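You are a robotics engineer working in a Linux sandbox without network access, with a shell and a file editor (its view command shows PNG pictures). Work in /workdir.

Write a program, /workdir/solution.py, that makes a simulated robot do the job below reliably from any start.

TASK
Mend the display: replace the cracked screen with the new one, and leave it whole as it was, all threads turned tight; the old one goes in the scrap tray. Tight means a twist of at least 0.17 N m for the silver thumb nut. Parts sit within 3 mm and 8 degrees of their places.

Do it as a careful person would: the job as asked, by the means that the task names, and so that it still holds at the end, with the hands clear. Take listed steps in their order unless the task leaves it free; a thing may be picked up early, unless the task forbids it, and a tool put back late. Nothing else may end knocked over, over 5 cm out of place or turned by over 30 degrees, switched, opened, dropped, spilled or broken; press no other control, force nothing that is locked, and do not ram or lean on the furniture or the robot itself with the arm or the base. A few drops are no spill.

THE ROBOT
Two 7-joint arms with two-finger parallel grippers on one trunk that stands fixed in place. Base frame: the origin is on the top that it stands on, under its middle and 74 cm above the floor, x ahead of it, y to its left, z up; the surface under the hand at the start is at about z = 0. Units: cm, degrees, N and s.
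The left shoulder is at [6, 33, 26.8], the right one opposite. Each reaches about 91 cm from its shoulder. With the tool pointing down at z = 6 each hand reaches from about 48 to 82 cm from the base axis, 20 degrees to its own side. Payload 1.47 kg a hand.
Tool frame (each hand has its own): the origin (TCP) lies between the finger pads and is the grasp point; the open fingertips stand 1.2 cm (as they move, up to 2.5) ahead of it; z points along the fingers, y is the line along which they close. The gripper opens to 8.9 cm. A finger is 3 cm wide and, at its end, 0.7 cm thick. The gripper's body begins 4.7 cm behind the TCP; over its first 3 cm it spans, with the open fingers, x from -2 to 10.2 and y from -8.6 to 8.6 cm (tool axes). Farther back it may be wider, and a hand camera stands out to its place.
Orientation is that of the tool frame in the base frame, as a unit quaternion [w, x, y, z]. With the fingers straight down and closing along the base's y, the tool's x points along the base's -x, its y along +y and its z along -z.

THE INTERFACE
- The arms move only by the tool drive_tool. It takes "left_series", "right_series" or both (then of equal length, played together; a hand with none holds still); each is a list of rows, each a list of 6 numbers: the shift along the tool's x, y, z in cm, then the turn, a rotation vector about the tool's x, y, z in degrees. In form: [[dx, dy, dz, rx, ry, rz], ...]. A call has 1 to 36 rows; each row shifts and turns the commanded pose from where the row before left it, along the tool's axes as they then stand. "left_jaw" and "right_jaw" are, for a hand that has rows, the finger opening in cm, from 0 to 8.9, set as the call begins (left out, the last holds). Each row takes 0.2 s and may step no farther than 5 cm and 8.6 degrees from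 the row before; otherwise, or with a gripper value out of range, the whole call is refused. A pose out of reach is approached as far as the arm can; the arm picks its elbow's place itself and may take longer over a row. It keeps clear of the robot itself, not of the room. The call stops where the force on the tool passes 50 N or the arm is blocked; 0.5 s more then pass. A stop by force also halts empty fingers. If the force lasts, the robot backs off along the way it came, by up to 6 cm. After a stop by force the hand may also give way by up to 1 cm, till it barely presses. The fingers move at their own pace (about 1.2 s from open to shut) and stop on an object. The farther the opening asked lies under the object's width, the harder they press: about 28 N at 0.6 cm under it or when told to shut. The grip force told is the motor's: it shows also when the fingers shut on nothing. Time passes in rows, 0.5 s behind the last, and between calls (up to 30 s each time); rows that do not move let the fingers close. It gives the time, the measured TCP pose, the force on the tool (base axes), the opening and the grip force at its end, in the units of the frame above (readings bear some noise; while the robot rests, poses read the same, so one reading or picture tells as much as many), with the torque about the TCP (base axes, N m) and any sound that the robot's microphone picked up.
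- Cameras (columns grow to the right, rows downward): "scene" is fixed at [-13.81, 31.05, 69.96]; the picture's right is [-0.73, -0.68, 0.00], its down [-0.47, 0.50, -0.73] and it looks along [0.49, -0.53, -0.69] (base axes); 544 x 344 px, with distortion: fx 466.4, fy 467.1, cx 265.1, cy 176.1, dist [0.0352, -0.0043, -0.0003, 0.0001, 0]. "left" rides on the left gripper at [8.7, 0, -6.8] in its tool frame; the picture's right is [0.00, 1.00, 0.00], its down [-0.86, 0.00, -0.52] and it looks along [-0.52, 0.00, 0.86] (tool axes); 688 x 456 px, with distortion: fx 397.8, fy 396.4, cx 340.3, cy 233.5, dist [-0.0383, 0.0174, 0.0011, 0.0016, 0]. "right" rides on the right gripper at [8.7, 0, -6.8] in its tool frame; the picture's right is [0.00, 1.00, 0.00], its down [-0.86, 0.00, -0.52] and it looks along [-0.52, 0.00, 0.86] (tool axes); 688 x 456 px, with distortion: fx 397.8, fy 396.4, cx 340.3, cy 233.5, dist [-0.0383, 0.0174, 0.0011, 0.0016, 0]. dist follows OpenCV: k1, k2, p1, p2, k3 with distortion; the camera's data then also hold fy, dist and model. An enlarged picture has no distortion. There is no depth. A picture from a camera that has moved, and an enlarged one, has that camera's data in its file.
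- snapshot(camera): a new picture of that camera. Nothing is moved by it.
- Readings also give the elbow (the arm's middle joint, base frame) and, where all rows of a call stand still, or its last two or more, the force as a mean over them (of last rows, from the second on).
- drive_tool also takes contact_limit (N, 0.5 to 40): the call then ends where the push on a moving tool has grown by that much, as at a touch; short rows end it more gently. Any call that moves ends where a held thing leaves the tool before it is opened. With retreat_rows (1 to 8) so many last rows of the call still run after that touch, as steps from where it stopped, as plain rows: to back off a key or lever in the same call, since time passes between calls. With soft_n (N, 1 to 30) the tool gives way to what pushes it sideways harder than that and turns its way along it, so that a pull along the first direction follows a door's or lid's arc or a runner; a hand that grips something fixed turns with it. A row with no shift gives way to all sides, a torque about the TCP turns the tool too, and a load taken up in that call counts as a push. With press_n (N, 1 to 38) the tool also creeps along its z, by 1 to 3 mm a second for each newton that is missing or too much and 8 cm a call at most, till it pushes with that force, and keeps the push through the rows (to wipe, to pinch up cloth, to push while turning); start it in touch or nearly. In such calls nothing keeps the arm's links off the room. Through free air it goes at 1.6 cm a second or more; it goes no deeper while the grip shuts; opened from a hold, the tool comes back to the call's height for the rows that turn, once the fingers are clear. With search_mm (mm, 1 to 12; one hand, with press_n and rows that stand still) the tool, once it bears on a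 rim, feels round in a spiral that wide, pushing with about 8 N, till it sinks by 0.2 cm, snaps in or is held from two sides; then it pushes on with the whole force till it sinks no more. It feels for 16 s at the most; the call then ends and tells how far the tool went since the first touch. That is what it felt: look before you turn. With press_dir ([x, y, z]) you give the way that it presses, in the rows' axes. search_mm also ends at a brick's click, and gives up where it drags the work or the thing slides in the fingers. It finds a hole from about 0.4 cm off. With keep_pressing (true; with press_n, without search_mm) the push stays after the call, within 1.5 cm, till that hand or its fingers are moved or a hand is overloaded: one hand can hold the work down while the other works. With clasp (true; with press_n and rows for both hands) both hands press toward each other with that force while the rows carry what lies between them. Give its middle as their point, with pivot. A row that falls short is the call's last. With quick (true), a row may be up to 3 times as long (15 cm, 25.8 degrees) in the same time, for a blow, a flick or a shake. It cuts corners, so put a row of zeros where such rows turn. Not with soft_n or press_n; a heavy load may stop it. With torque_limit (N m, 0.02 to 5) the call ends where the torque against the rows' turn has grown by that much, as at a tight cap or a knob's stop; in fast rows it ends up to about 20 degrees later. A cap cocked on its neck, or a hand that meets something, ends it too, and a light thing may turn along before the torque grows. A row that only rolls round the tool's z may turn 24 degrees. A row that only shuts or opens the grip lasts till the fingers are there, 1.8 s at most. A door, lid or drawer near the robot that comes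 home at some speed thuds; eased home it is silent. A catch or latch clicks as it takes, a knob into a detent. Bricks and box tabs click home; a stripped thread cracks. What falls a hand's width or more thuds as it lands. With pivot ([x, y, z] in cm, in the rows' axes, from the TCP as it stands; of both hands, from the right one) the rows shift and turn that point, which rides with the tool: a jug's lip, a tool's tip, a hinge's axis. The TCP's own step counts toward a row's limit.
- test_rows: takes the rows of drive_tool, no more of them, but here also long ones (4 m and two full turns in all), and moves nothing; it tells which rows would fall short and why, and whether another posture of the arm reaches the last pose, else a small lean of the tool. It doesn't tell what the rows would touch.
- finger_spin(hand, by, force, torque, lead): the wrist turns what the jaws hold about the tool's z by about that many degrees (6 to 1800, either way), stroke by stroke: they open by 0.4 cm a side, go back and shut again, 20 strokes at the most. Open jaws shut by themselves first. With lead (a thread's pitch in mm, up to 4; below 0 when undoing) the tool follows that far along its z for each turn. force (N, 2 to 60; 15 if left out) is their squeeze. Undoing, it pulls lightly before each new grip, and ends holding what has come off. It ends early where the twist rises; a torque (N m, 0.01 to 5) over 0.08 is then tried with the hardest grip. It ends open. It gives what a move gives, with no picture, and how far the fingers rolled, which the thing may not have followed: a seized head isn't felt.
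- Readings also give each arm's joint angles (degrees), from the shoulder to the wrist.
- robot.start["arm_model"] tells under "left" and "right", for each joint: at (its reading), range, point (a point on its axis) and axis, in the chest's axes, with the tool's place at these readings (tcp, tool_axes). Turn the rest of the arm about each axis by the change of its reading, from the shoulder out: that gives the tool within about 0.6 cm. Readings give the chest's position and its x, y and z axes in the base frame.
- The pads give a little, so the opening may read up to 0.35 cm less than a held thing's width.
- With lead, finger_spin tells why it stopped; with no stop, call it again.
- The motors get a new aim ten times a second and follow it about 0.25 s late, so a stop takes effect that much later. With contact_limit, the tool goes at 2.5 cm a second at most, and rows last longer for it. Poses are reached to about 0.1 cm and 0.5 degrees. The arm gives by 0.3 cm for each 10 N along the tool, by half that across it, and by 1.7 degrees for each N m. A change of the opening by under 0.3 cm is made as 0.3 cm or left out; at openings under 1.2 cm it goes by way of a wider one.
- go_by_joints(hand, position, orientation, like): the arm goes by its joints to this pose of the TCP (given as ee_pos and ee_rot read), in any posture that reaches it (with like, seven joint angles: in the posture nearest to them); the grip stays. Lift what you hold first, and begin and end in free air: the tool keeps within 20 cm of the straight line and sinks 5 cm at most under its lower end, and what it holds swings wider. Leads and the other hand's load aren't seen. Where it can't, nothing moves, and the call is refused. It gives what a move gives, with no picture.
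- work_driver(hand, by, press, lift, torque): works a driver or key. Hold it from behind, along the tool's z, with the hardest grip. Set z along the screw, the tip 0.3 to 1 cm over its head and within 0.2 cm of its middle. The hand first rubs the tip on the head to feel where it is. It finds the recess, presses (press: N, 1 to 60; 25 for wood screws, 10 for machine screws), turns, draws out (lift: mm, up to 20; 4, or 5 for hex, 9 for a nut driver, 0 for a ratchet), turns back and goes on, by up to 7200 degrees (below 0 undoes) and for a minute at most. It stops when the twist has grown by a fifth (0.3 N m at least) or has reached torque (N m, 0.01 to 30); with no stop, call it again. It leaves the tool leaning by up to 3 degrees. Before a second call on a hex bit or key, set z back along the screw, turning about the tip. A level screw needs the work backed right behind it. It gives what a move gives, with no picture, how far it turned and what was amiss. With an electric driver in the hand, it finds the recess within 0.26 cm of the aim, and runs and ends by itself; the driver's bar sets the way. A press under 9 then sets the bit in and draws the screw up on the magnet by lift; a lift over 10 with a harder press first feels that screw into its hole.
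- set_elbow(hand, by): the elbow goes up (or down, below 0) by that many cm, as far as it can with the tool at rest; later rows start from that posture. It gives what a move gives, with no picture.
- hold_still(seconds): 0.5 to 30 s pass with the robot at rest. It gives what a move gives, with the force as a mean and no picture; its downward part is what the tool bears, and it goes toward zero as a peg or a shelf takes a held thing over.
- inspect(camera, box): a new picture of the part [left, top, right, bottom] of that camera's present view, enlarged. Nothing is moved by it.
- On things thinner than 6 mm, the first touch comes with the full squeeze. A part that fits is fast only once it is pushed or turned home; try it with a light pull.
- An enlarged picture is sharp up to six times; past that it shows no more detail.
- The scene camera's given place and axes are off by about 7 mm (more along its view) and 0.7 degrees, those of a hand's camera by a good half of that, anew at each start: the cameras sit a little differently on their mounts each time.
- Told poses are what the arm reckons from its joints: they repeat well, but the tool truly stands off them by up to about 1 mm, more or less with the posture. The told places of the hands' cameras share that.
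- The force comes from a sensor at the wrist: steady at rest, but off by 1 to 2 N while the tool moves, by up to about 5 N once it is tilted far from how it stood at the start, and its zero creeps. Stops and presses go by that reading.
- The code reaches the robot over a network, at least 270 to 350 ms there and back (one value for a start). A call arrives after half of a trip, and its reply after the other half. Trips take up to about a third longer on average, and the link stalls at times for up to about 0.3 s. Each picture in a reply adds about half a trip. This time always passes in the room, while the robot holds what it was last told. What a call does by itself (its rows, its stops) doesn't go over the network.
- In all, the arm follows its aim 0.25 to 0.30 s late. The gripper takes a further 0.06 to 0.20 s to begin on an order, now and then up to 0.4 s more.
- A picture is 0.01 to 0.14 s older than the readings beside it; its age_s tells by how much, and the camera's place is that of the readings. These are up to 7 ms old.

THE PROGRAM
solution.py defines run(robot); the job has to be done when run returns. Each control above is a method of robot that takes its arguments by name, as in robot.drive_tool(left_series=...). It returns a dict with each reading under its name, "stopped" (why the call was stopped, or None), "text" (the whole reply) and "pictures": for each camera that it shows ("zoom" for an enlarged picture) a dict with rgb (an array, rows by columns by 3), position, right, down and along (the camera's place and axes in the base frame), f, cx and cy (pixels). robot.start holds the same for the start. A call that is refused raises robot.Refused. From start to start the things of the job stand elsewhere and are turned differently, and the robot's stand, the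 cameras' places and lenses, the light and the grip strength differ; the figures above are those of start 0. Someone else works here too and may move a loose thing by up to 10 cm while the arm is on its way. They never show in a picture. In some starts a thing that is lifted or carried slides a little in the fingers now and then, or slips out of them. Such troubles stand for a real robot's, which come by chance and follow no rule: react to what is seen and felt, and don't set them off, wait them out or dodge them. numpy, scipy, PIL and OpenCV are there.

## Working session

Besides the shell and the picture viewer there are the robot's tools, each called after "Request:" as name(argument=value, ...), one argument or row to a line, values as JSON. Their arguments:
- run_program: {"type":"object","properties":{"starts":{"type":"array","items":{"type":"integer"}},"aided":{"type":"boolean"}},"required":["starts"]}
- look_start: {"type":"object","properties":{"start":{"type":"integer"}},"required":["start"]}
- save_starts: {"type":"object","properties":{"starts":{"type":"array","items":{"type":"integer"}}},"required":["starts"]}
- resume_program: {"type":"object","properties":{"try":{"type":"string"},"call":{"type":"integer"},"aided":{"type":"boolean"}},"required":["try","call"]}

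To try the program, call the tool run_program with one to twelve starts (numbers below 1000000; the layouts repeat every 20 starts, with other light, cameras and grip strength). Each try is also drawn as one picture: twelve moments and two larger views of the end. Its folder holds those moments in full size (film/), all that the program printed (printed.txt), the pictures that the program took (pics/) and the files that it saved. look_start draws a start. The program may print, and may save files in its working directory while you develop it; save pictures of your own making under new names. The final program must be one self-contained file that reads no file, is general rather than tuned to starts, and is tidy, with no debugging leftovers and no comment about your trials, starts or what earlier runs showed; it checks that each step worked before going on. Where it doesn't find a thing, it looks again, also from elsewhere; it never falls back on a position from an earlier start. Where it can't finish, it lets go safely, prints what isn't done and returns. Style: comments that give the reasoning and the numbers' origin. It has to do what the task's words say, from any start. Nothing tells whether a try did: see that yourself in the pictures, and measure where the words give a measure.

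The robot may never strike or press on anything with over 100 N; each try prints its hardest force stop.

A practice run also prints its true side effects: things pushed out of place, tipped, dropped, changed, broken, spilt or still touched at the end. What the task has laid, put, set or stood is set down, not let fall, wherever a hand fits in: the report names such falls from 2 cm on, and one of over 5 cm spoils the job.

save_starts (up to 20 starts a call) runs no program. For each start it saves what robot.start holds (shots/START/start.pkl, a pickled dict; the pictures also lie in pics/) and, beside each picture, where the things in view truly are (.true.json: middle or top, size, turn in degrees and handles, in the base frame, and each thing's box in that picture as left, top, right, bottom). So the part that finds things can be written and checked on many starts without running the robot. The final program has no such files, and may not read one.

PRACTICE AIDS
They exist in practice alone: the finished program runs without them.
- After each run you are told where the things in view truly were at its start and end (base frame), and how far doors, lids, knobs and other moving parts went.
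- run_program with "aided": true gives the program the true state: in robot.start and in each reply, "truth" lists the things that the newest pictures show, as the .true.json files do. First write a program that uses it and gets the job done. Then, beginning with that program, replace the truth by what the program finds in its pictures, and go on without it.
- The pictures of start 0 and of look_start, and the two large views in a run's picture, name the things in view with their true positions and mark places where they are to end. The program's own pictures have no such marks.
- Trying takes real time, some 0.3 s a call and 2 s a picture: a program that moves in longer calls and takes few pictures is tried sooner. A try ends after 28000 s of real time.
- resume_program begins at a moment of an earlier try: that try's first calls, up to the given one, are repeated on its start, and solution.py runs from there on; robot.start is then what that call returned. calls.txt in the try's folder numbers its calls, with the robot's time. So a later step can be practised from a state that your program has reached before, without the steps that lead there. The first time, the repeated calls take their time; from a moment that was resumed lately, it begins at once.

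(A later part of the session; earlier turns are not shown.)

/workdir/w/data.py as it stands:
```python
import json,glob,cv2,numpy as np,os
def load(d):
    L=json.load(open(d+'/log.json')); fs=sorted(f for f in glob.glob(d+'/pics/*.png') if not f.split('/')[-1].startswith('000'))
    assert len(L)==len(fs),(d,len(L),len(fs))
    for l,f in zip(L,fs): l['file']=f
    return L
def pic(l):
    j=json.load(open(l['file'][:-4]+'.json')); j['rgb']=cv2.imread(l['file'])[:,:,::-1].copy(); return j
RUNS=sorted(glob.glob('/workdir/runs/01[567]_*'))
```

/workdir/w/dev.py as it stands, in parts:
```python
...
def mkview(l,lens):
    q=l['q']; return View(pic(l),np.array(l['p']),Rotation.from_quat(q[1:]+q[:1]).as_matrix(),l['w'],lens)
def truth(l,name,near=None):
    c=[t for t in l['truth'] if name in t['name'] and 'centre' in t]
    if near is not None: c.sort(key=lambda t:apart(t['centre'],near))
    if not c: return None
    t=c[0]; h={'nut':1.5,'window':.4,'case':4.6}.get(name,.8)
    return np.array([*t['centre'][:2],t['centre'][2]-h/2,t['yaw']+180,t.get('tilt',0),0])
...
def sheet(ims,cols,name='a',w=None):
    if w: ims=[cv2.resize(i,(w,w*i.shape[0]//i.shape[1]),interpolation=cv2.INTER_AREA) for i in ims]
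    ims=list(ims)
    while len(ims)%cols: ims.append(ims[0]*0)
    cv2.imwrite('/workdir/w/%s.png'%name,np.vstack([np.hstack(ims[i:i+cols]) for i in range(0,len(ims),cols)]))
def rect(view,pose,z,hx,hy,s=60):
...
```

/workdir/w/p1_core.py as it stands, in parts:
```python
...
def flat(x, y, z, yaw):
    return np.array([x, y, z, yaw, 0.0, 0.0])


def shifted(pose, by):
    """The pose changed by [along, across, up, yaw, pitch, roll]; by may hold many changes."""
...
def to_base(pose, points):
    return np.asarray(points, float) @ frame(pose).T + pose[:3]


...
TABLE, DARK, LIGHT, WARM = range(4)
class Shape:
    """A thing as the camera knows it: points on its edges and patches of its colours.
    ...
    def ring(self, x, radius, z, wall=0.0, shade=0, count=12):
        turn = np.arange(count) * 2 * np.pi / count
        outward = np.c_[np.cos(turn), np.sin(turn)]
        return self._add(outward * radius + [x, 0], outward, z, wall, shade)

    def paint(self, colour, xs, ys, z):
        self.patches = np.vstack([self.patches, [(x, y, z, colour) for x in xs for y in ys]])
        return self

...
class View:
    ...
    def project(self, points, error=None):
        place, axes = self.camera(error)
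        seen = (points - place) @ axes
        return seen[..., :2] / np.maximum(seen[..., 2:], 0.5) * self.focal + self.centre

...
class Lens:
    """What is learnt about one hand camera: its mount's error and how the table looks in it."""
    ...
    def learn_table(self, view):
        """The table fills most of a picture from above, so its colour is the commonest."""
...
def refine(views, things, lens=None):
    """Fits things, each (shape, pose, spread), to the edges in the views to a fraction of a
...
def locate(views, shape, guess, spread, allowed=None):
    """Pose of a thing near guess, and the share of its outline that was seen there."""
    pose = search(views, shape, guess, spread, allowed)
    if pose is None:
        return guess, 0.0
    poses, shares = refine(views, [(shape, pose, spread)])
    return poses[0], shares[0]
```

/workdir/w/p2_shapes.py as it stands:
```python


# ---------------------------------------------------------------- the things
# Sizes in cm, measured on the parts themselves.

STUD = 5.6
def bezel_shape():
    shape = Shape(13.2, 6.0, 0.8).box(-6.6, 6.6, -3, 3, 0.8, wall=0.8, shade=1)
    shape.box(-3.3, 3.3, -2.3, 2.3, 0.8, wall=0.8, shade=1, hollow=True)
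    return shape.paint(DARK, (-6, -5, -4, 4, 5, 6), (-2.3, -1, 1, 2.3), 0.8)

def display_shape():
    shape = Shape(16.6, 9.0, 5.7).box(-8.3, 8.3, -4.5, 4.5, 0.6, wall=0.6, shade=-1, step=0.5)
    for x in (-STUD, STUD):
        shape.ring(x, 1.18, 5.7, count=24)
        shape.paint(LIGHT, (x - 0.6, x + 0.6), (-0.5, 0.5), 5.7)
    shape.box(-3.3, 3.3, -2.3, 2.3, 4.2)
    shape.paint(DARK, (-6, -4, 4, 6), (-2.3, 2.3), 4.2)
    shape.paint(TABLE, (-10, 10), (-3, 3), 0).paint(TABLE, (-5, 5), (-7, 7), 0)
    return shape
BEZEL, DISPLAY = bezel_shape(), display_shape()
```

```bash
cd /workdir/w; cat > t0.py <<'E'
from dev import *
L=load(RUNS[0]); print(RUNS)
for i,l in enumerate(L): print(i,l['tag'],l['hand'][0],np.array(l['p']),l['w'],end=' | ')
print()
for t in L[0]['truth']: print(t)
lens=Lens()
sheet([cv2.imread(L[i]['file']) for i in range(6)],3)
E
python t0.py
```

```text
['/workdir/runs/015_start0', '/workdir/runs/015_start2', '/workdir/runs/016_start1', '/workdir/runs/016_start10', '/workdir/runs/016_start3', '/workdir/runs/016_start4', '/workdir/runs/016_start5', '/workdir/runs/016_start6', '/workdir/runs/016_start7', '/workdir/runs/016_start9', '/workdir/runs/017_start11', '/workdir/runs/017_start12', '/workdir/runs/017_start13', '/workdir/runs/017_start14', '/workdir/runs/017_start15', '/workdir/runs/017_start16', '/workdir/runs/017_start17', '/workdir/runs/017_start18', '/workdir/runs/017_start19', '/workdir/runs/017_start25', '/workdir/runs/017_start27', '/workdir/runs/017_start28']
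0 overview l [ 30.   -15.01  30.06] 8.88 | 1 cal l [ 28.   -13.98  15.99] 8.88 | 2 cal l [ 28.   -14.02  12.99] 8.88 | 3 cal l [ 28.   -13.99  12.97] 8.88 | 4 cal l [ 27.99 -14.    20.06] 8.88 | 5 cal l [ 28.01 -14.03  11.05] 8.88 | 6 nut on stud l [ 28.   -19.57  11.97] 3.83 | 7 nut off l [ 28.01 -19.69   9.37] 2.32 | 8 nut over l [30.52 -2.96  9.21] 2.32 | 9 nut put l [30.51 -2.87 12.08] 3.83 | 10 nut on stud l [28.02 -8.36 12.07] 3.83 | 11 nut off l [28.04 -8.37  9.13] 2.19 | 12 nut over l [24.46 -3.    9.1 ] 2.19 | 13 nut put l [24.49 -2.92 12.05] 3.83 | 14 bezel high l [ 27.99 -14.05  11.98] 7.45 | 15 bezel low l [ 27.97 -14.01   7.73] 7.45 | 16 bezel gripped l [ 27.99 -14.02   5.79] 5.99 | 17 bezel lifted l [ 28.08 -14.04   8.11] 5.99 | 18 bezel over l [37.46 -7.    8.07] 5.99 | 19 bezel put l [37.52 -6.99 12.03] 7.53 | 20 window high l [ 28.01 -14.04  12.  ] 7.13 | 21 window low l [ 27.95 -14.02   6.92] 7.13 | 22 window gripped l [ 27.93 -14.02   5.01] 5.59 | 23 window lifted l [ 27.89 -14.     7.68] 5.59 | 24 window over l [35.52  5.55  7.62] 5.59 | 25 window put l [35.51  5.63 11.93] 7.07 | 26 cracked high l [ 28.04 -13.97  12.01] 6.67 | 27 cracked low l [ 27.9  -14.02   6.8 ] 6.67 | 28 cracked gripped l [ 27.93 -14.     4.74] 5.21 | 29 cracked lifted l [ 27.86 -13.96   8.25] 5.21 | 30 cracked over l [ 30.55 -32.     8.3 ] 5.21 | 31 cracked put l [ 30.69 -32.01  12.02] 6.72 | 32 tray l [ 30.64 -31.99  19.94] 6.72 | 33 case before new l [ 27.98 -14.07  11.94] 7.53 | 34 new high l [25.49  5.5  12.01] 6.72 | 35 new low l [25.48  5.53  5.73] 6.72 | 36 new gripped l [25.5   5.49  3.76] 5.21 | 37 new lifted l [25.51  5.52  8.28] 5.21 | 38 new over studs l [ 27.86 -14.01   8.27] 5.21 | 39 new seated l [ 27.97 -14.04   4.8 ] 5.21 | 40 case before window l [ 27.95 -14.01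  12.01] 7.53 | 41 window high l [35.43  5.49 11.99] 7.13 | 42 window low l [35.57  5.54  5.17] 7.13 | 43 window gripped l [35.5   5.6   3.14] 5.59 | 44 window lifted l [35.5   5.6   7.63] 5.59 | 45 window over studs l [ 27.91 -13.98   7.56] 5.59 | 46 window seated l [ 27.94 -14.     4.95] 5.59 | 47 case before bezel l [ 28.02 -14.03  11.98] 7.48 | 48 bezel high l [37.48 -6.99 12.01] 7.48 | 49 bezel low l [37.5  -6.97  4.31] 7.48 | 50 bezel gripped l [37.5  -6.98  2.39] 5.99 | 51 bezel lifted l [37.52 -7.    8.1 ] 5.99 | 52 bezel over studs l [ 27.9  -14.     8.08] 5.99 | 53 bezel seated l [ 27.92 -14.01   5.75] 5.99 | 54 case before nut l [ 28.04 -19.62  11.98] 3.81 | 55 nut high l [30.51 -2.99 12.01] 3.81 | 56 nut low l [30.47 -2.86  4.98] 3.81 | 57 nut gripped l [30.5  -2.91  2.99] 2.32 | 58 nut lifted l [30.5  -2.91  8.77] 2.32 | 59 nut over stud l [ 27.88 -19.6    8.81] 2.32 | 60 nut set l [ 27.99 -19.58   7.79] 2.32 | 61 nut released l [ 27.9  -19.61   7.66] 3.4 | 62 nut tight l [ 27.89 -19.46  11.95] 3.75 | 63 case before nut l [28.01 -8.43 12.04] 3.75 | 64 nut high l [24.48 -2.96 11.99] 3.75 | 65 nut low l [24.51 -2.98  5.02] 3.75 | 66 nut gripped l [24.5  -2.98  3.04] 2.19 | 67 nut lifted l [24.56 -3.    8.77] 2.19 | 68 nut over stud l [28.02 -8.44  8.69] 2.19 | 69 nut set l [28.17 -8.41  7.85] 2.19 | 70 nut released l [27.99 -8.43  7.72] 3.35 | 71 nut tight l [27.86 -8.36 12.01] 3.75 | 72 end l [ 28.   -13.97  19.97] 3.75 | 
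{'name': 'new screen', 'centre': [25.5, 5.5, 1.6], 'size': [12.8, 5.2, 0.8], 'yaw': -87.0, 'tilt': 0, 'foot_top_z': [1.2, 2.0]}
{'name': 'clear cover window', 'centre': [28.0, -14.0, 3.2], 'size': [13.0, 5.6, 0.4], 'yaw': -90.0, 'tilt': 0, 'foot_top_z': [3.0, 3.4]}
{'name': 'black front bezel', 'centre': [28.0, -14.0, 3.8], 'size': [13.2, 6.0, 0.8], 'yaw': -90.0, 'tilt': 0, 'foot_top_z': [3.4, 4.2]}
{'name': 'silver thumb nut', 'centre': [28.0, -8.4, 4.9], 'size': [2.4, 2.4, 1.5], 'yaw': -90.0, 'tilt': 0, 'foot_top_z': [4.2, 5.7]}
{'name': 'silver thumb nut', 'centre': [28.0, -19.6, 4.9], 'size': [2.4, 2.4, 1.5], 'yaw': -90.0, 'tilt': 0, 'foot_top_z': [4.2, 5.7]}
{'name': 'cracked screen', 'centre': [28.0, -14.0, 2.6], 'size': [12.8, 5.2, 0.8], 'yaw': -90.0, 'tilt': 0, 'foot_top_z': [2.2, 3.0]}
{'name': 'scrap tray', 'top': [31.5, -34.0, 0.4], 'size': [11.2, 18.2], 'yaw': -90.0}
{'name': 'panel back case', 'centre': [28.0, -14.0, 2.9], 'size': [13.2, 6.0, 4.5], 'yaw': -90.0, 'tilt': 0, 'foot_top_z': [0.6, 5.1]}
{'name': 'scrap tray', 'centre': [31.5, -34.0, 1.1], 'size': [12.0, 19.0, 2.2], 'yaw': -90.0, 'tilt': 0, 'foot_top_z': [0.0, 2.2]}
{'name': 'display leaflet', 'centre': [59.6, -19.3, 13.3], 'size': [42.0, 19.3, 26.5], 'yaw': -95.0, 'tilt': 0, 'foot_top_z': [0.0, 26.5]}
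```

View /workdir/w/a.png

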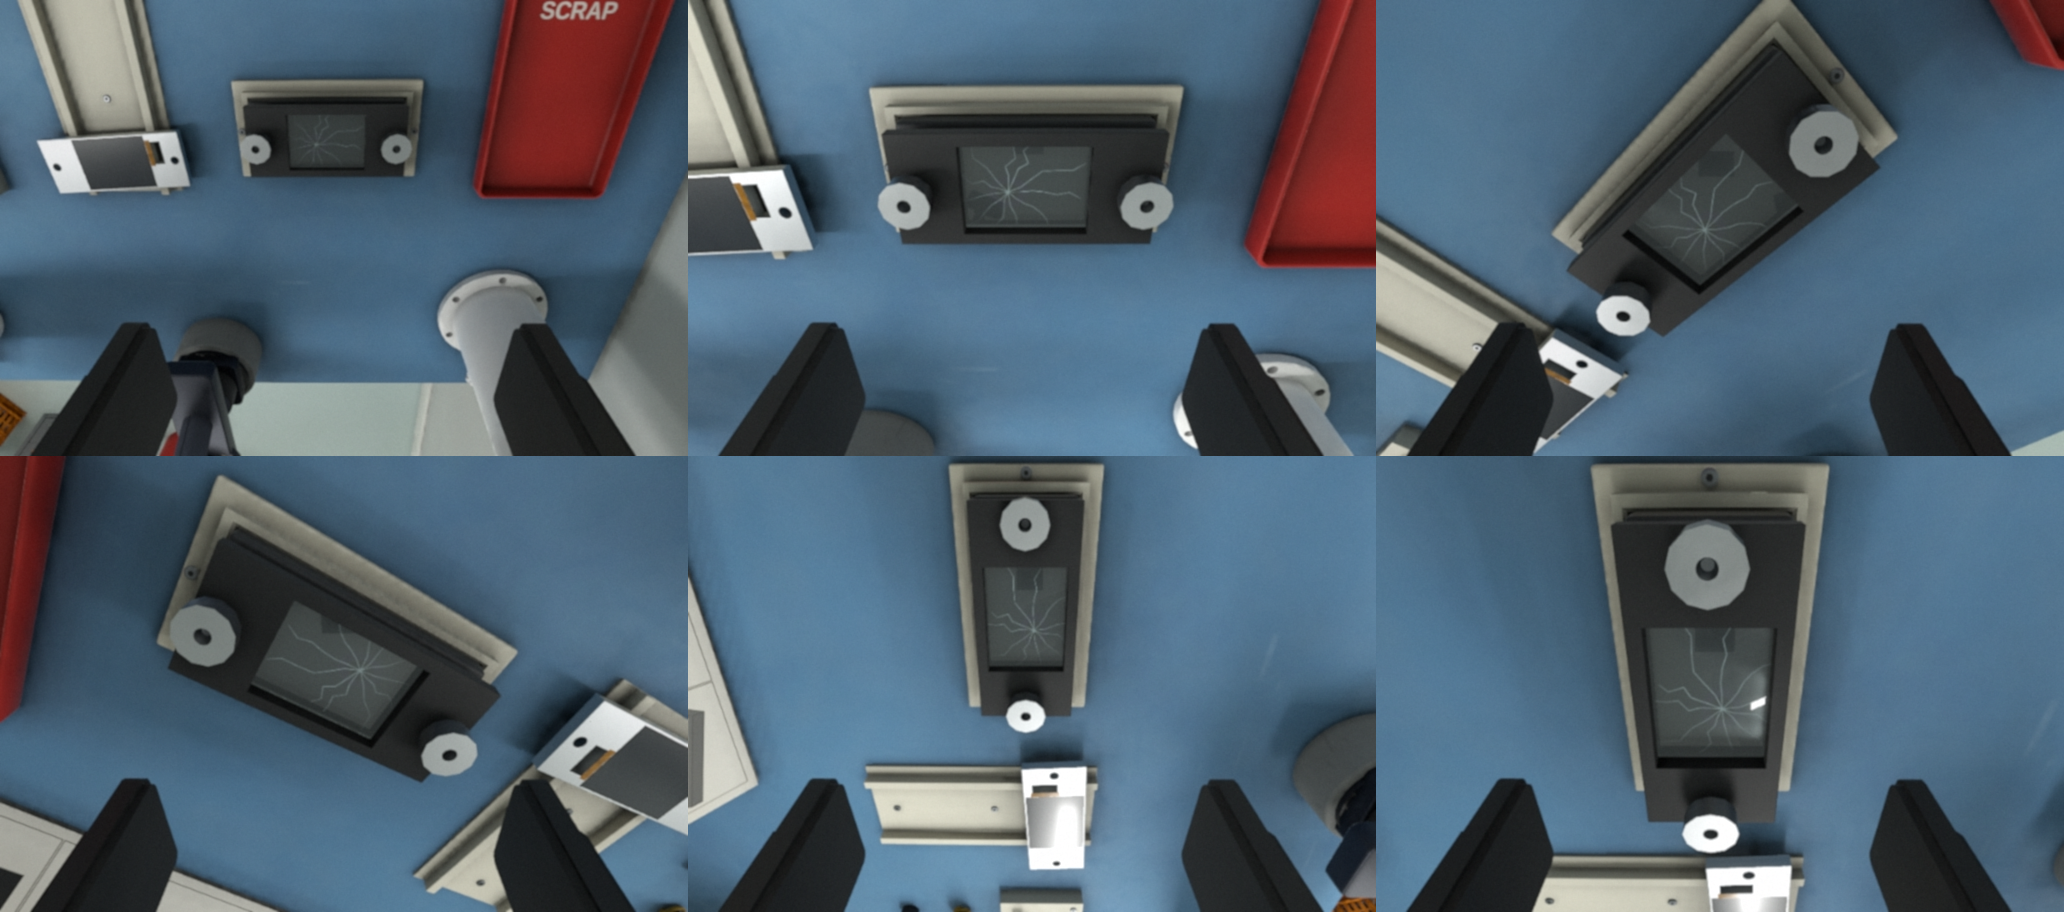

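```bash
cd /workdir/w; cat > t2.py <<'E'
from dev import *
import pickle
def nuts_shape():
    s=Shape(13.2,6,5.7)
    for x in (-5.6,5.6):
        s.ring(x,1.185,5.7,count=36); s.paint(LIGHT,(x-.6,x+.6),(-.5,.5),5.7)
    s.paint(DARK,(-3.8,3.8),(-2.3,2.3),4.2)
    return s
N=nuts_shape(); out={}
for d in RUNS:
    L=load(d); lens=Lens(); v=mkview(L[0],lens); lens.learn_table(v); t=time.time()
    c=truth(L[0],'case'); c[2]=0
    vs=[mkview(l,lens) for l in L[1:6]]
    P=np.array([[-5.6,0,5.7],[5.6,0,5.7]]); seen=[]
    for x in vs:
        p,q=locate([x],N,c,[1.2,1.2,1,4,0,0]); seen.append(x.project(to_base(p,P)))
    f=lambda u:np.r_[np.ravel([x.project(to_base(shifted(c,[u[6],u[7],0,u[8]]),P),u[:6])-s for x,s in zip(vs,seen)]),u[:6]/.5]
    o=least_squares(f,np.zeros(9),loss='soft_l1'); lens.error=o.x[:6]
    ps,sh=refine(vs,[(N,shifted(c,[o.x[6],o.x[7],0,o.x[8]]),[.5,.5,0,2,0,0])],lens)
    print(d[-11:],'rms %.2f'%np.std(o.fun),o.x,'|',(ps[0]-c)[[0,1,3]],sh,lens.error)
    out[d]=(lens.error,ps[0],lens.table_tone,lens.table_level)
pickle.dump(out,open('cal.pkl','wb'))
E
python t2.py
```

```text
/015_start0 rms 0.40 [ 0.15 -0.07  0.79  0.57 -0.03 -0.05  0.04  0.02  0.15] | [-0.02  0.04  0.18] [1.] [ 0.16 -0.04  0.79  0.67 -0.06 -0.08]
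/015_start2 rms 0.43 [-0.1  -0.28 -1.05  0.1  -0.12 -0.06 -0.    0.08  0.01] | [-0.08 -0.    0.03] [1.] [-0.09 -0.28 -1.06  0.11 -0.15 -0.09]
/016_start1 rms 0.20 [ 0.26  0.03 -0.15 -0.05  0.06 -0.01 -0.09  0.04 -0.26] | [-0.04 -0.09 -0.23] [0.99] [ 0.26  0.03 -0.15 -0.04  0.07 -0.03]
016_start10 rms 0.41 [ 0.4   0.26  0.34 -0.35  0.08 -0.01 -0.09 -0.15 -0.45] | [ 0.15 -0.09 -0.47] [0.97] [ 0.39  0.23  0.34 -0.46  0.1   0.01]
/016_start3 rms 0.25 [ 0.   -0.01 -0.52 -0.14 -0.11 -0.07 -0.1  -0.07 -0.34] | [ 0.07 -0.09 -0.34] [1.] [ 0.   -0.02 -0.53 -0.15 -0.1  -0.08]
/016_start4 rms 0.23 [-0.11  0.06 -0.34 -0.33  0.08  0.06  0.12 -0.01 -0.35] | [ 0.01  0.12 -0.33] [0.99] [-0.11  0.04 -0.34 -0.4   0.1   0.07]
/016_start5 rms 0.31 [ 0.26 -0.19 -0.22  0.14 -0.02 -0.06 -0.07  0.02  0.16] | [-0.02 -0.08  0.16] [0.99] [ 0.26 -0.2  -0.22  0.14 -0.03 -0.08]
/016_start6 rms 0.33 [-0.44 -0.09 -0.51 -0.08 -0.    0.05  0.06 -0.05  0.02] | [0.05 0.06 0.02] [1.] [-0.46 -0.08 -0.51 -0.03  0.05  0.06]
/016_start7 rms 0.30 [ 0.23 -0.51  0.18 -0.2  -0.08 -0.09 -0.06  0.05 -0.04] | [-0.05 -0.06 -0.06] [0.99] [ 0.24 -0.53  0.18 -0.26 -0.1  -0.09]
/016_start9 rms 0.26 [ 0.01 -0.1   0.21 -0.33  0.02  0.01  0.1  -0.03 -0.36] | [ 0.03  0.1  -0.35] [1.] [ 0.02 -0.11  0.21 -0.35 -0.01 -0.01]
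017_start11 rms 0.36 [-0.04 -0.55 -0.08 -0.29  0.04  0.04 -0.06 -0.06  0.09] | [ 0.06 -0.07  0.09] [0.99] [-0.02 -0.57 -0.07 -0.34  0.    0.05]
017_start12 rms 0.39 [ 0.36 -0.18  0.83 -0.17  0.16  0.04 -0.04 -0.08 -0.21] | [ 0.09 -0.04 -0.23] [0.99] [ 0.35 -0.19  0.84 -0.21  0.18  0.07]
017_start13 rms 0.37 [ 0.05  0.1  -0.69 -0.36  0.28  0.14  0.06  0.04  0.14] | [-0.04  0.06  0.15] [0.99] [ 0.04  0.1  -0.69 -0.37  0.31  0.16]
017_start14 rms 0.24 [-0.16 -0.24  0.17  0.02  0.03  0.05 -0.07  0.11 -0.37] | [-0.1  -0.07 -0.39] [1.] [-0.17 -0.25  0.17 -0.01  0.04  0.06]
017_start15 rms 0.41 [-0.17 -0.18 -0.71  0.22 -0.12 -0.04 -0.08  0.06 -0.03] | [-0.05 -0.08 -0.02] [0.99] [-0.16 -0.16 -0.71  0.28 -0.18 -0.09]
017_start16 rms 0.28 [ 0.02 -0.11 -0.08 -0.32 -0.04 -0.02 -0.03 -0.03 -0.02] | [ 0.03 -0.03 -0.02] [0.99] [ 0.04 -0.12 -0.08 -0.35 -0.09 -0.04]
017_start17 rms 0.18 [ 0.14 -0.14 -0.22  0.    0.04 -0.   -0.09  0.09 -0.45] | [-0.09 -0.09 -0.44] [0.99] [ 0.15 -0.13 -0.22  0.05  0.02 -0.02]
017_start18 rms 0.36 [-0.21  0.17 -0.21 -0.51 -0.05  0.   -0.   -0.04  0.76] | [0.04 0.   0.78] [1.] [-0.19  0.14 -0.21 -0.58 -0.09 -0.03]
017_start19 rms 0.34 [-0.15 -0.5   0.34 -0.19  0.1   0.09  0.1  -0.05 -0.19] | [ 0.06  0.1  -0.21] [0.99] [-0.17 -0.52  0.35 -0.24  0.16  0.12]
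017_start25 rms 0.27 [ 0.23  0.39  0.1  -0.16 -0.3  -0.21 -0.09 -0.02 -0.19] | [ 0.01 -0.09 -0.18] [0.99] [ 0.25  0.38  0.11 -0.17 -0.35 -0.25]
017_start27 rms 0.24 [-0.05  0.02 -0.22 -0.29  0.16  0.11  0.14 -0.01  0.08] | [0.01 0.14 0.02] [0.99] [-0.07  0.02 -0.22 -0.31  0.22  0.19]
017_start28 rms 0.28 [ 0.43 -0.13 -0.15 -0.2   0.3   0.1   0.09  0.03 -0.29] | [-0.03  0.09 -0.28] [1.] [ 0.43 -0.14 -0.15 -0.21  0.31  0.1 ]
```

```bash
cd /workdir/w; cat >> dev.py <<'E'
import pickle
def setup(d):
    L=load(d); lens=Lens(); e,p,lens.table_tone,lens.table_level=pickle.load(open('/workdir/w/cal.pkl','rb'))[d]; lens.error=e
    return L,lens,p
def tag(L,t,k=0): 
    c=[l for l in L if l['tag']==t and l['hand']=='left']; return c[k] if len(c)>k else None
def gam(im,g=.6): return (255*(im/255.)**g).astype(np.uint8)
E
cat > t3.py <<'E'
from dev import *
L,lens,p=setup(RUNS[2])
ims=[rect(mkview(tag(L,'bezel high'),lens),p,4.2,9,5,50),rect(mkview(L[1],lens),p,0.6,9,5,50),
rect(mkview(tag(L,'window high'),lens),p,3.4,9,5,50),rect(mkview(tag(L,'cracked high'),lens),p,3.0,9,5,50),
rect(mkview(tag(L,'case before new'),lens),p,2.2,9,5,50),rect(mkview(tag(L,'new high'),lens),truth(tag(L,'new high'),'new'),.8,9,5,50)]
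sheet([gam(i) for i in ims],2)
E
python t3.py
```

```text
(no output)
```

View /workdir/w/a.png

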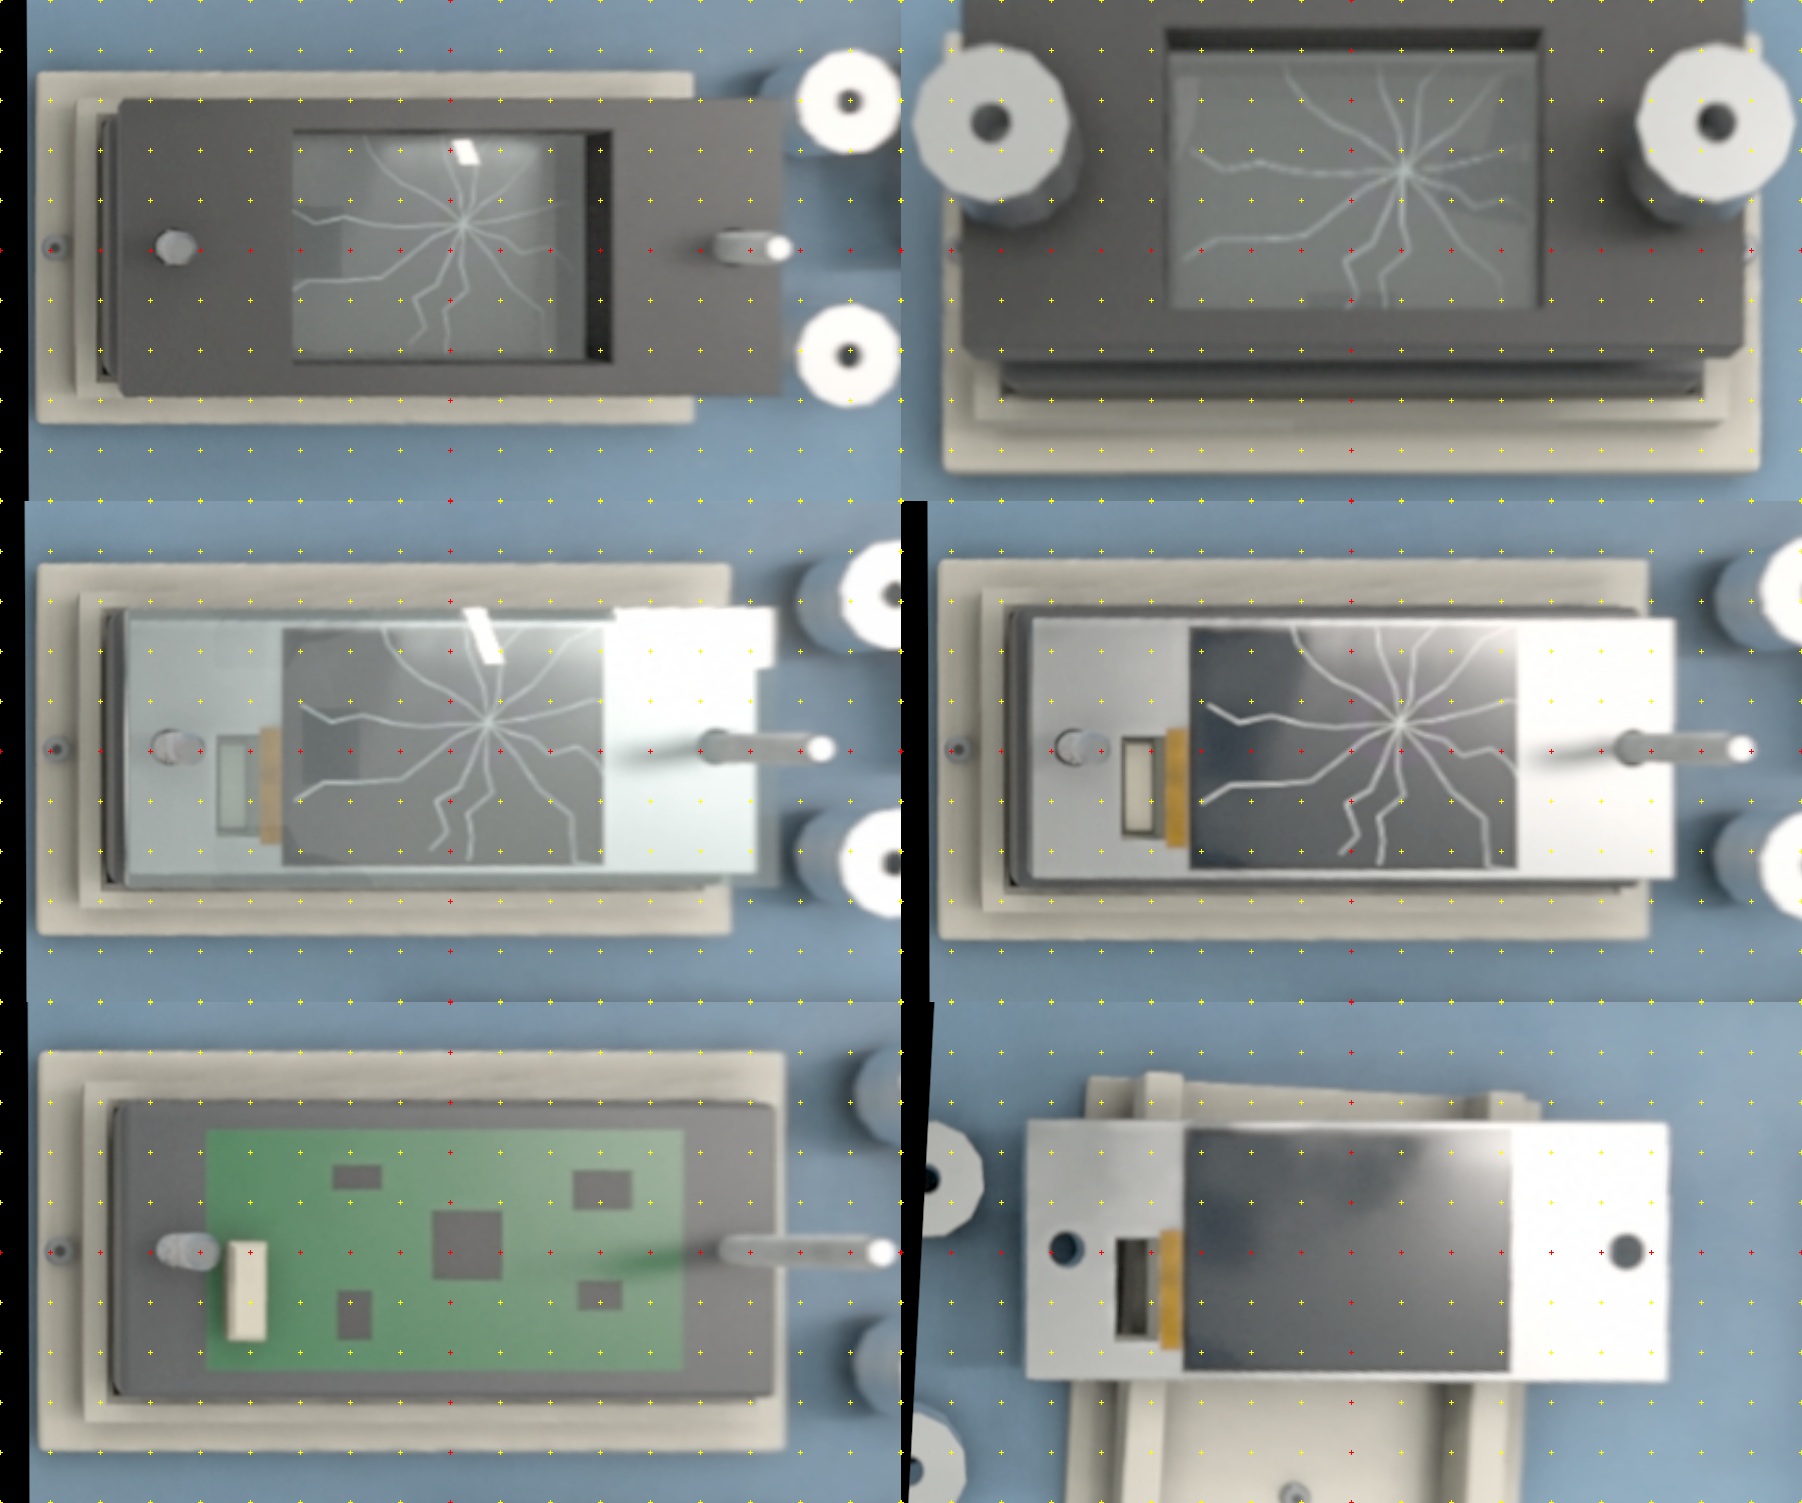

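```bash
cd /workdir/w; cat > t3.py <<'E'
from dev import *
ims=[]
for d in (RUNS[2],RUNS[5],RUNS[11]):
    L,lens,p=setup(d)
    ims+=[cv2.imread(l['file']) for l in (tag(L,'window lifted'),tag(L,'window high',1),tag(L,'window over studs'))]
sheet(ims,3)
E
python t3.py
```

```text
(no output)
```

View /workdir/w/a.png

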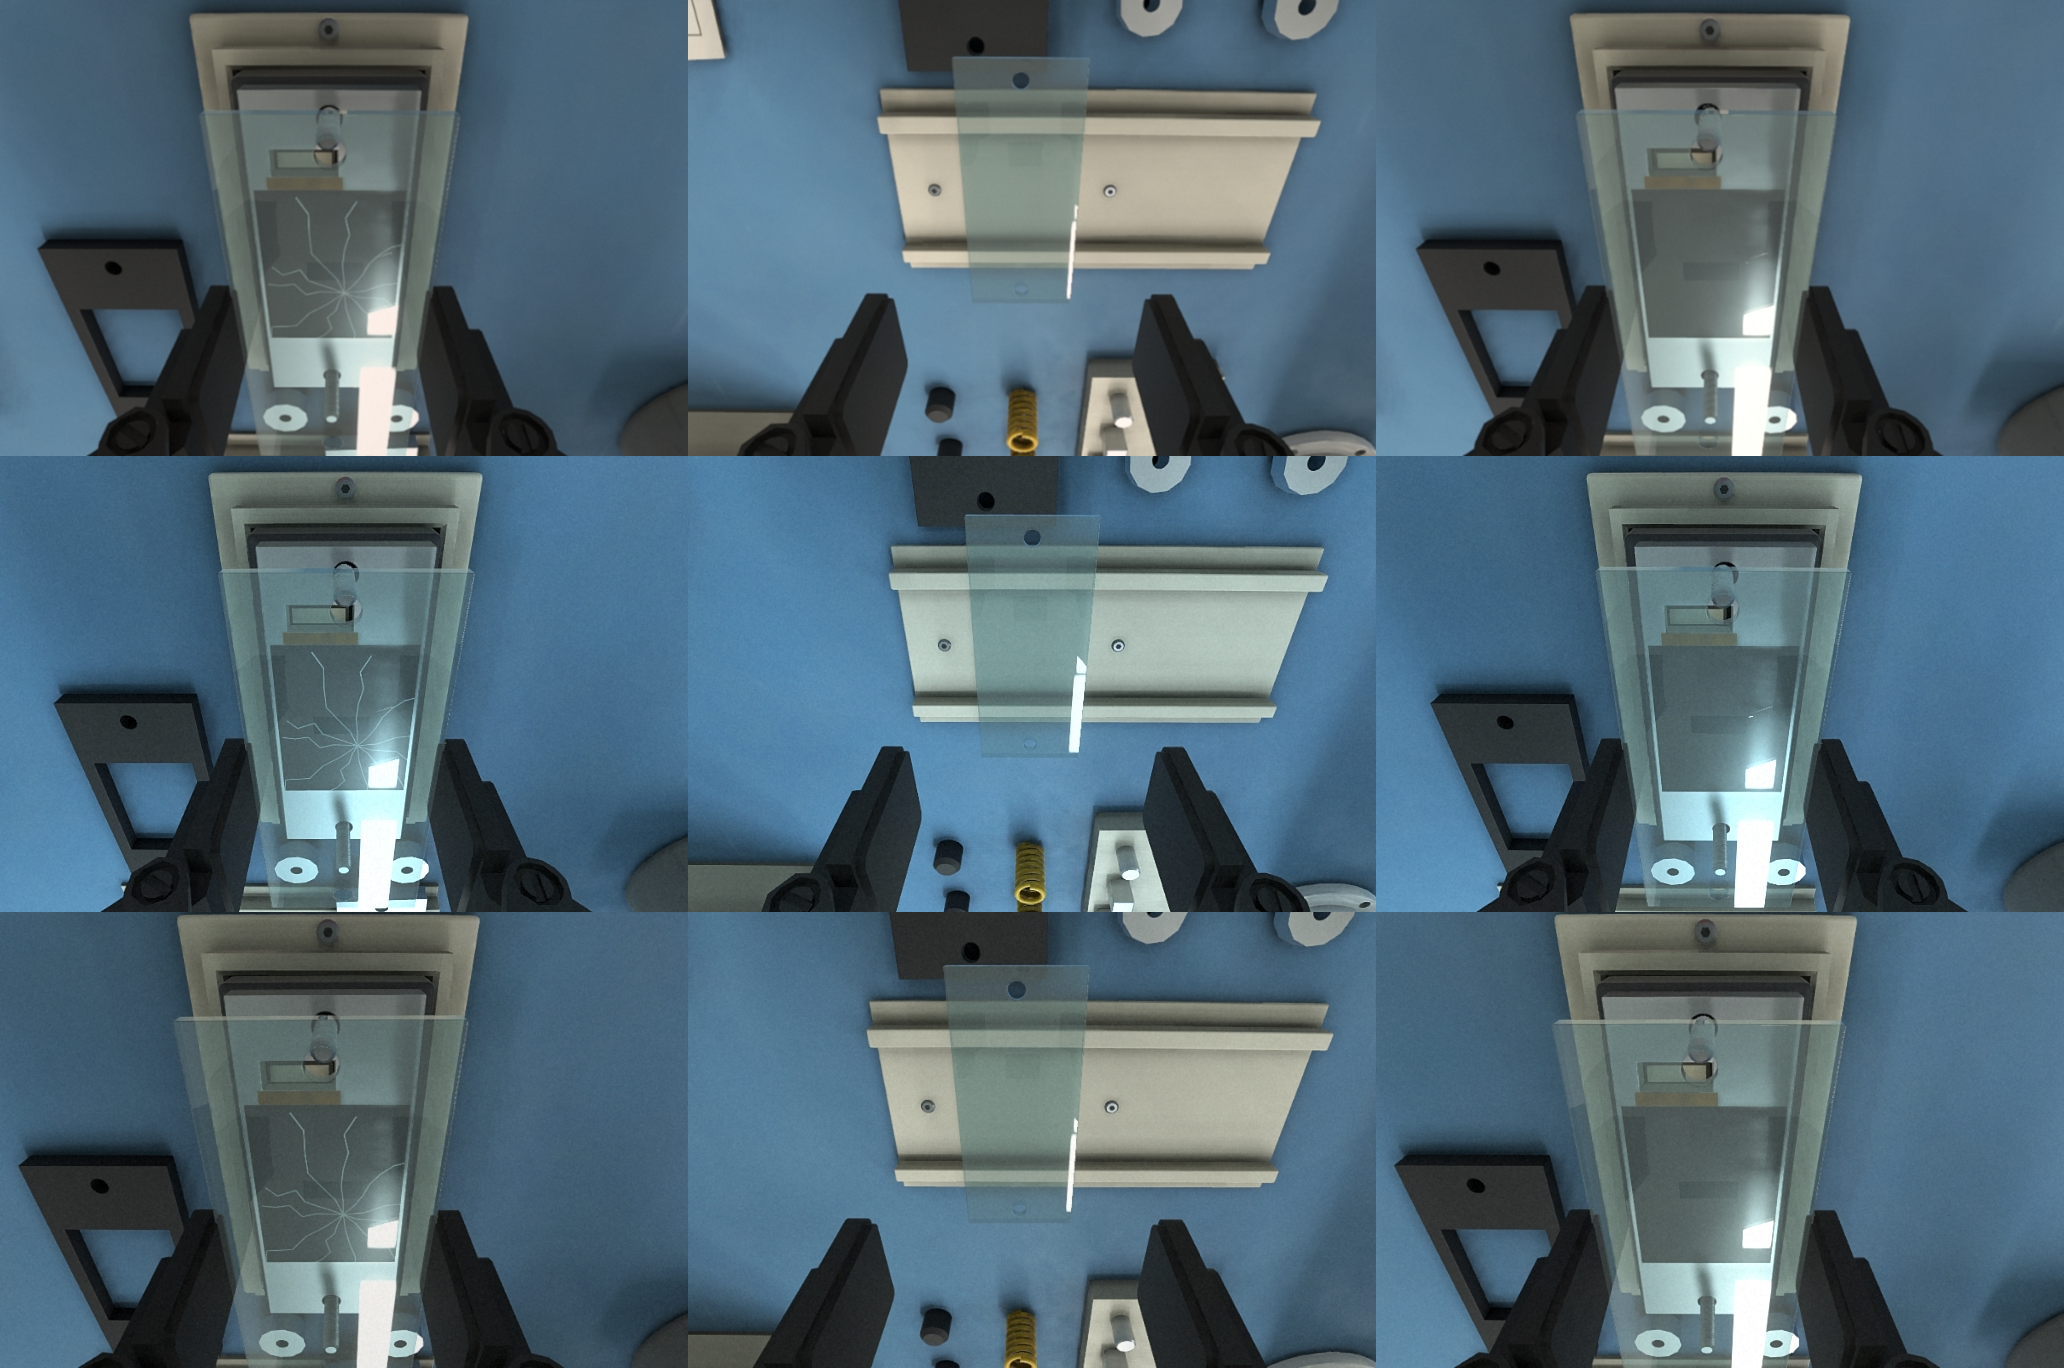

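```bash
cd /workdir/w; cat > t3.py <<'E'
from dev import *
ims=[]
for d in (RUNS[2],RUNS[5],RUNS[11],RUNS[15],RUNS[19]):
    L,lens,p=setup(d)
    for t in ('case before new','case before window','case before bezel','bezel high'):
        l=tag(L,t); v=mkview(l,lens)
        for x in (-5.6,5.6):
            u=v.project(to_base(p,[x,0,4.6])).astype(int)
            c=v.rgb[u[1]-30:u[1]+30,u[0]-25:u[0]+25,::-1].clip(0,255).astype(np.uint8)
            ims.append(cv2.resize(c,None,fx=4,fy=4,interpolation=cv2.INTER_CUBIC))
sheet(ims,8)
E
python t3.py
```

```text
(no output)
```

View /workdir/w/a.png

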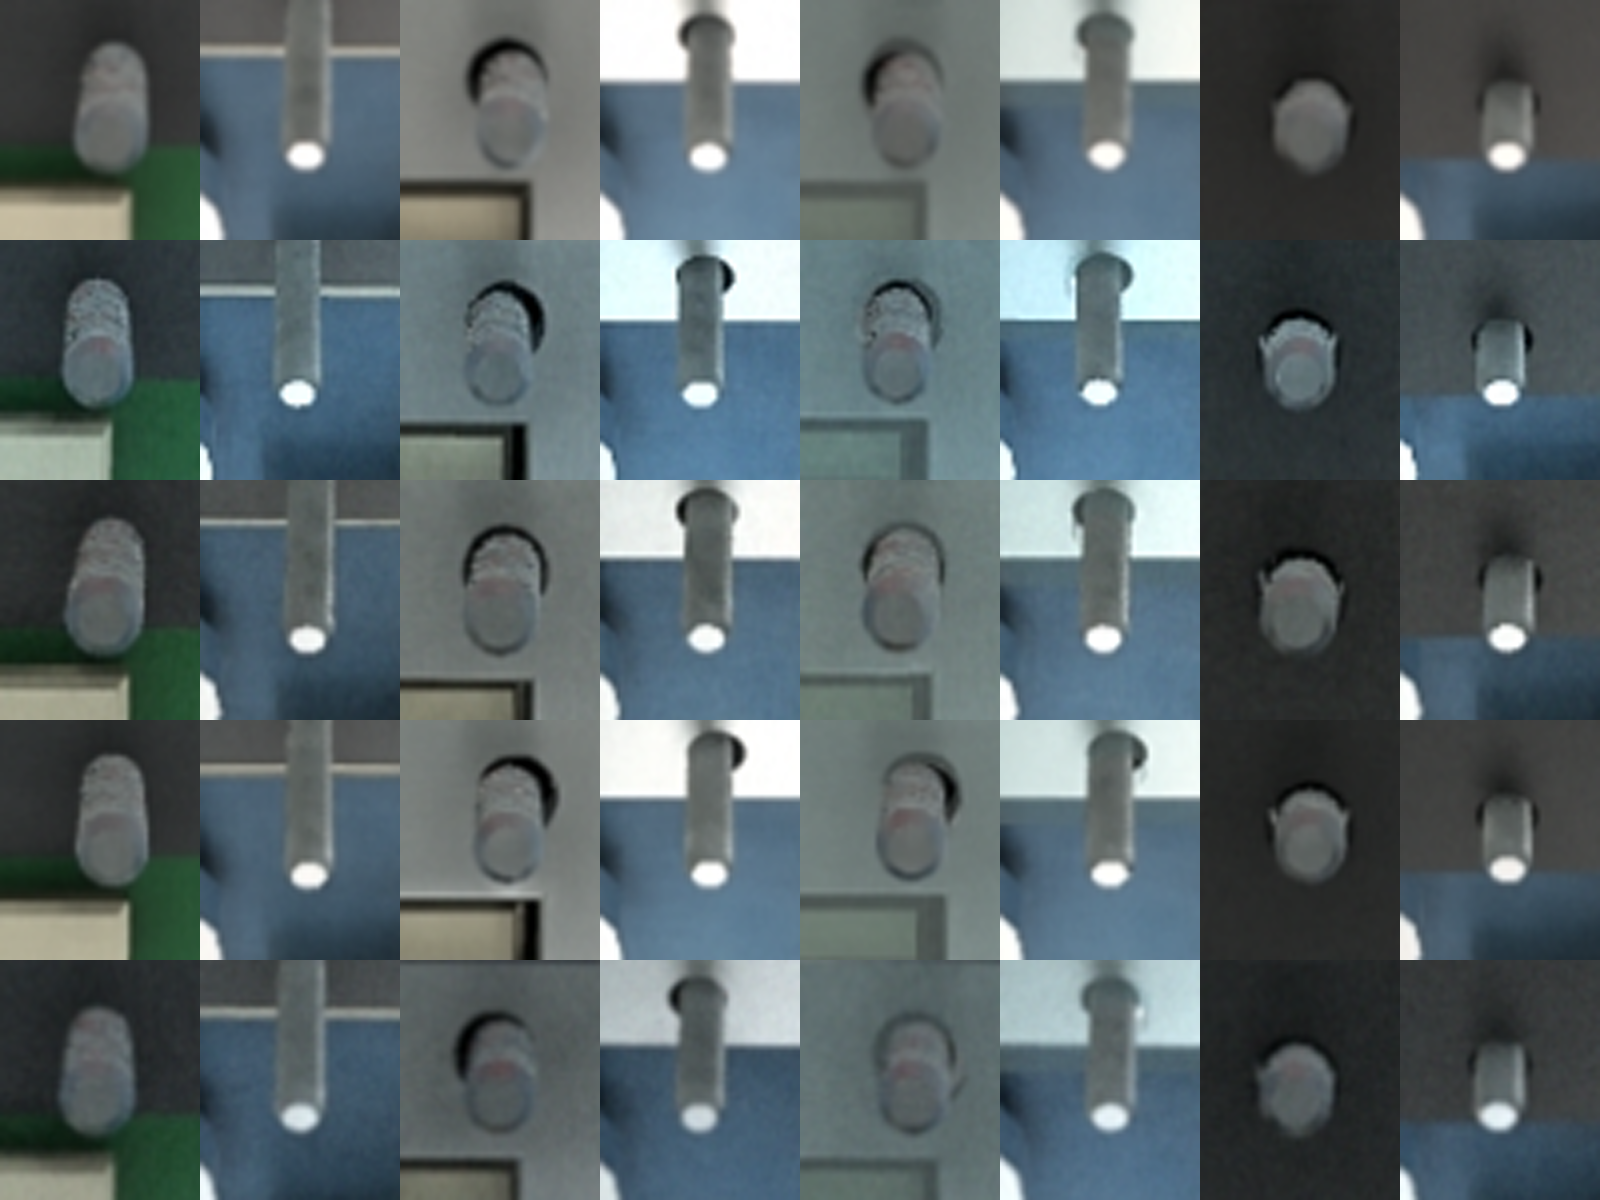

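```bash
cd /workdir/w; cat > t3.py <<'E'
from dev import *
L,lens,p=setup(RUNS[2])
l=tag(L,'window high',1); r=shifted(flat(p[0],p[1],0,0),[4,19.5])
ims=[rect(mkview(l,lens),r,1.2,12,7,36),rect(mkview(l,lens),r,0.3,12,7,36)]
t=[t for t in L[0]['truth'] if 'tray' in t['name']][-1]['centre']; r=flat(t[0],t[1],0,0)
ims+=[rect(mkview(tag(L,'tray'),lens),r,2.2,12,7,36),rect(mkview(L[0],lens),r,2.2,12,7,36)]
sheet([gam(i,.8) for i in ims],2)
E
python t3.py
```

```text
(no output)
```

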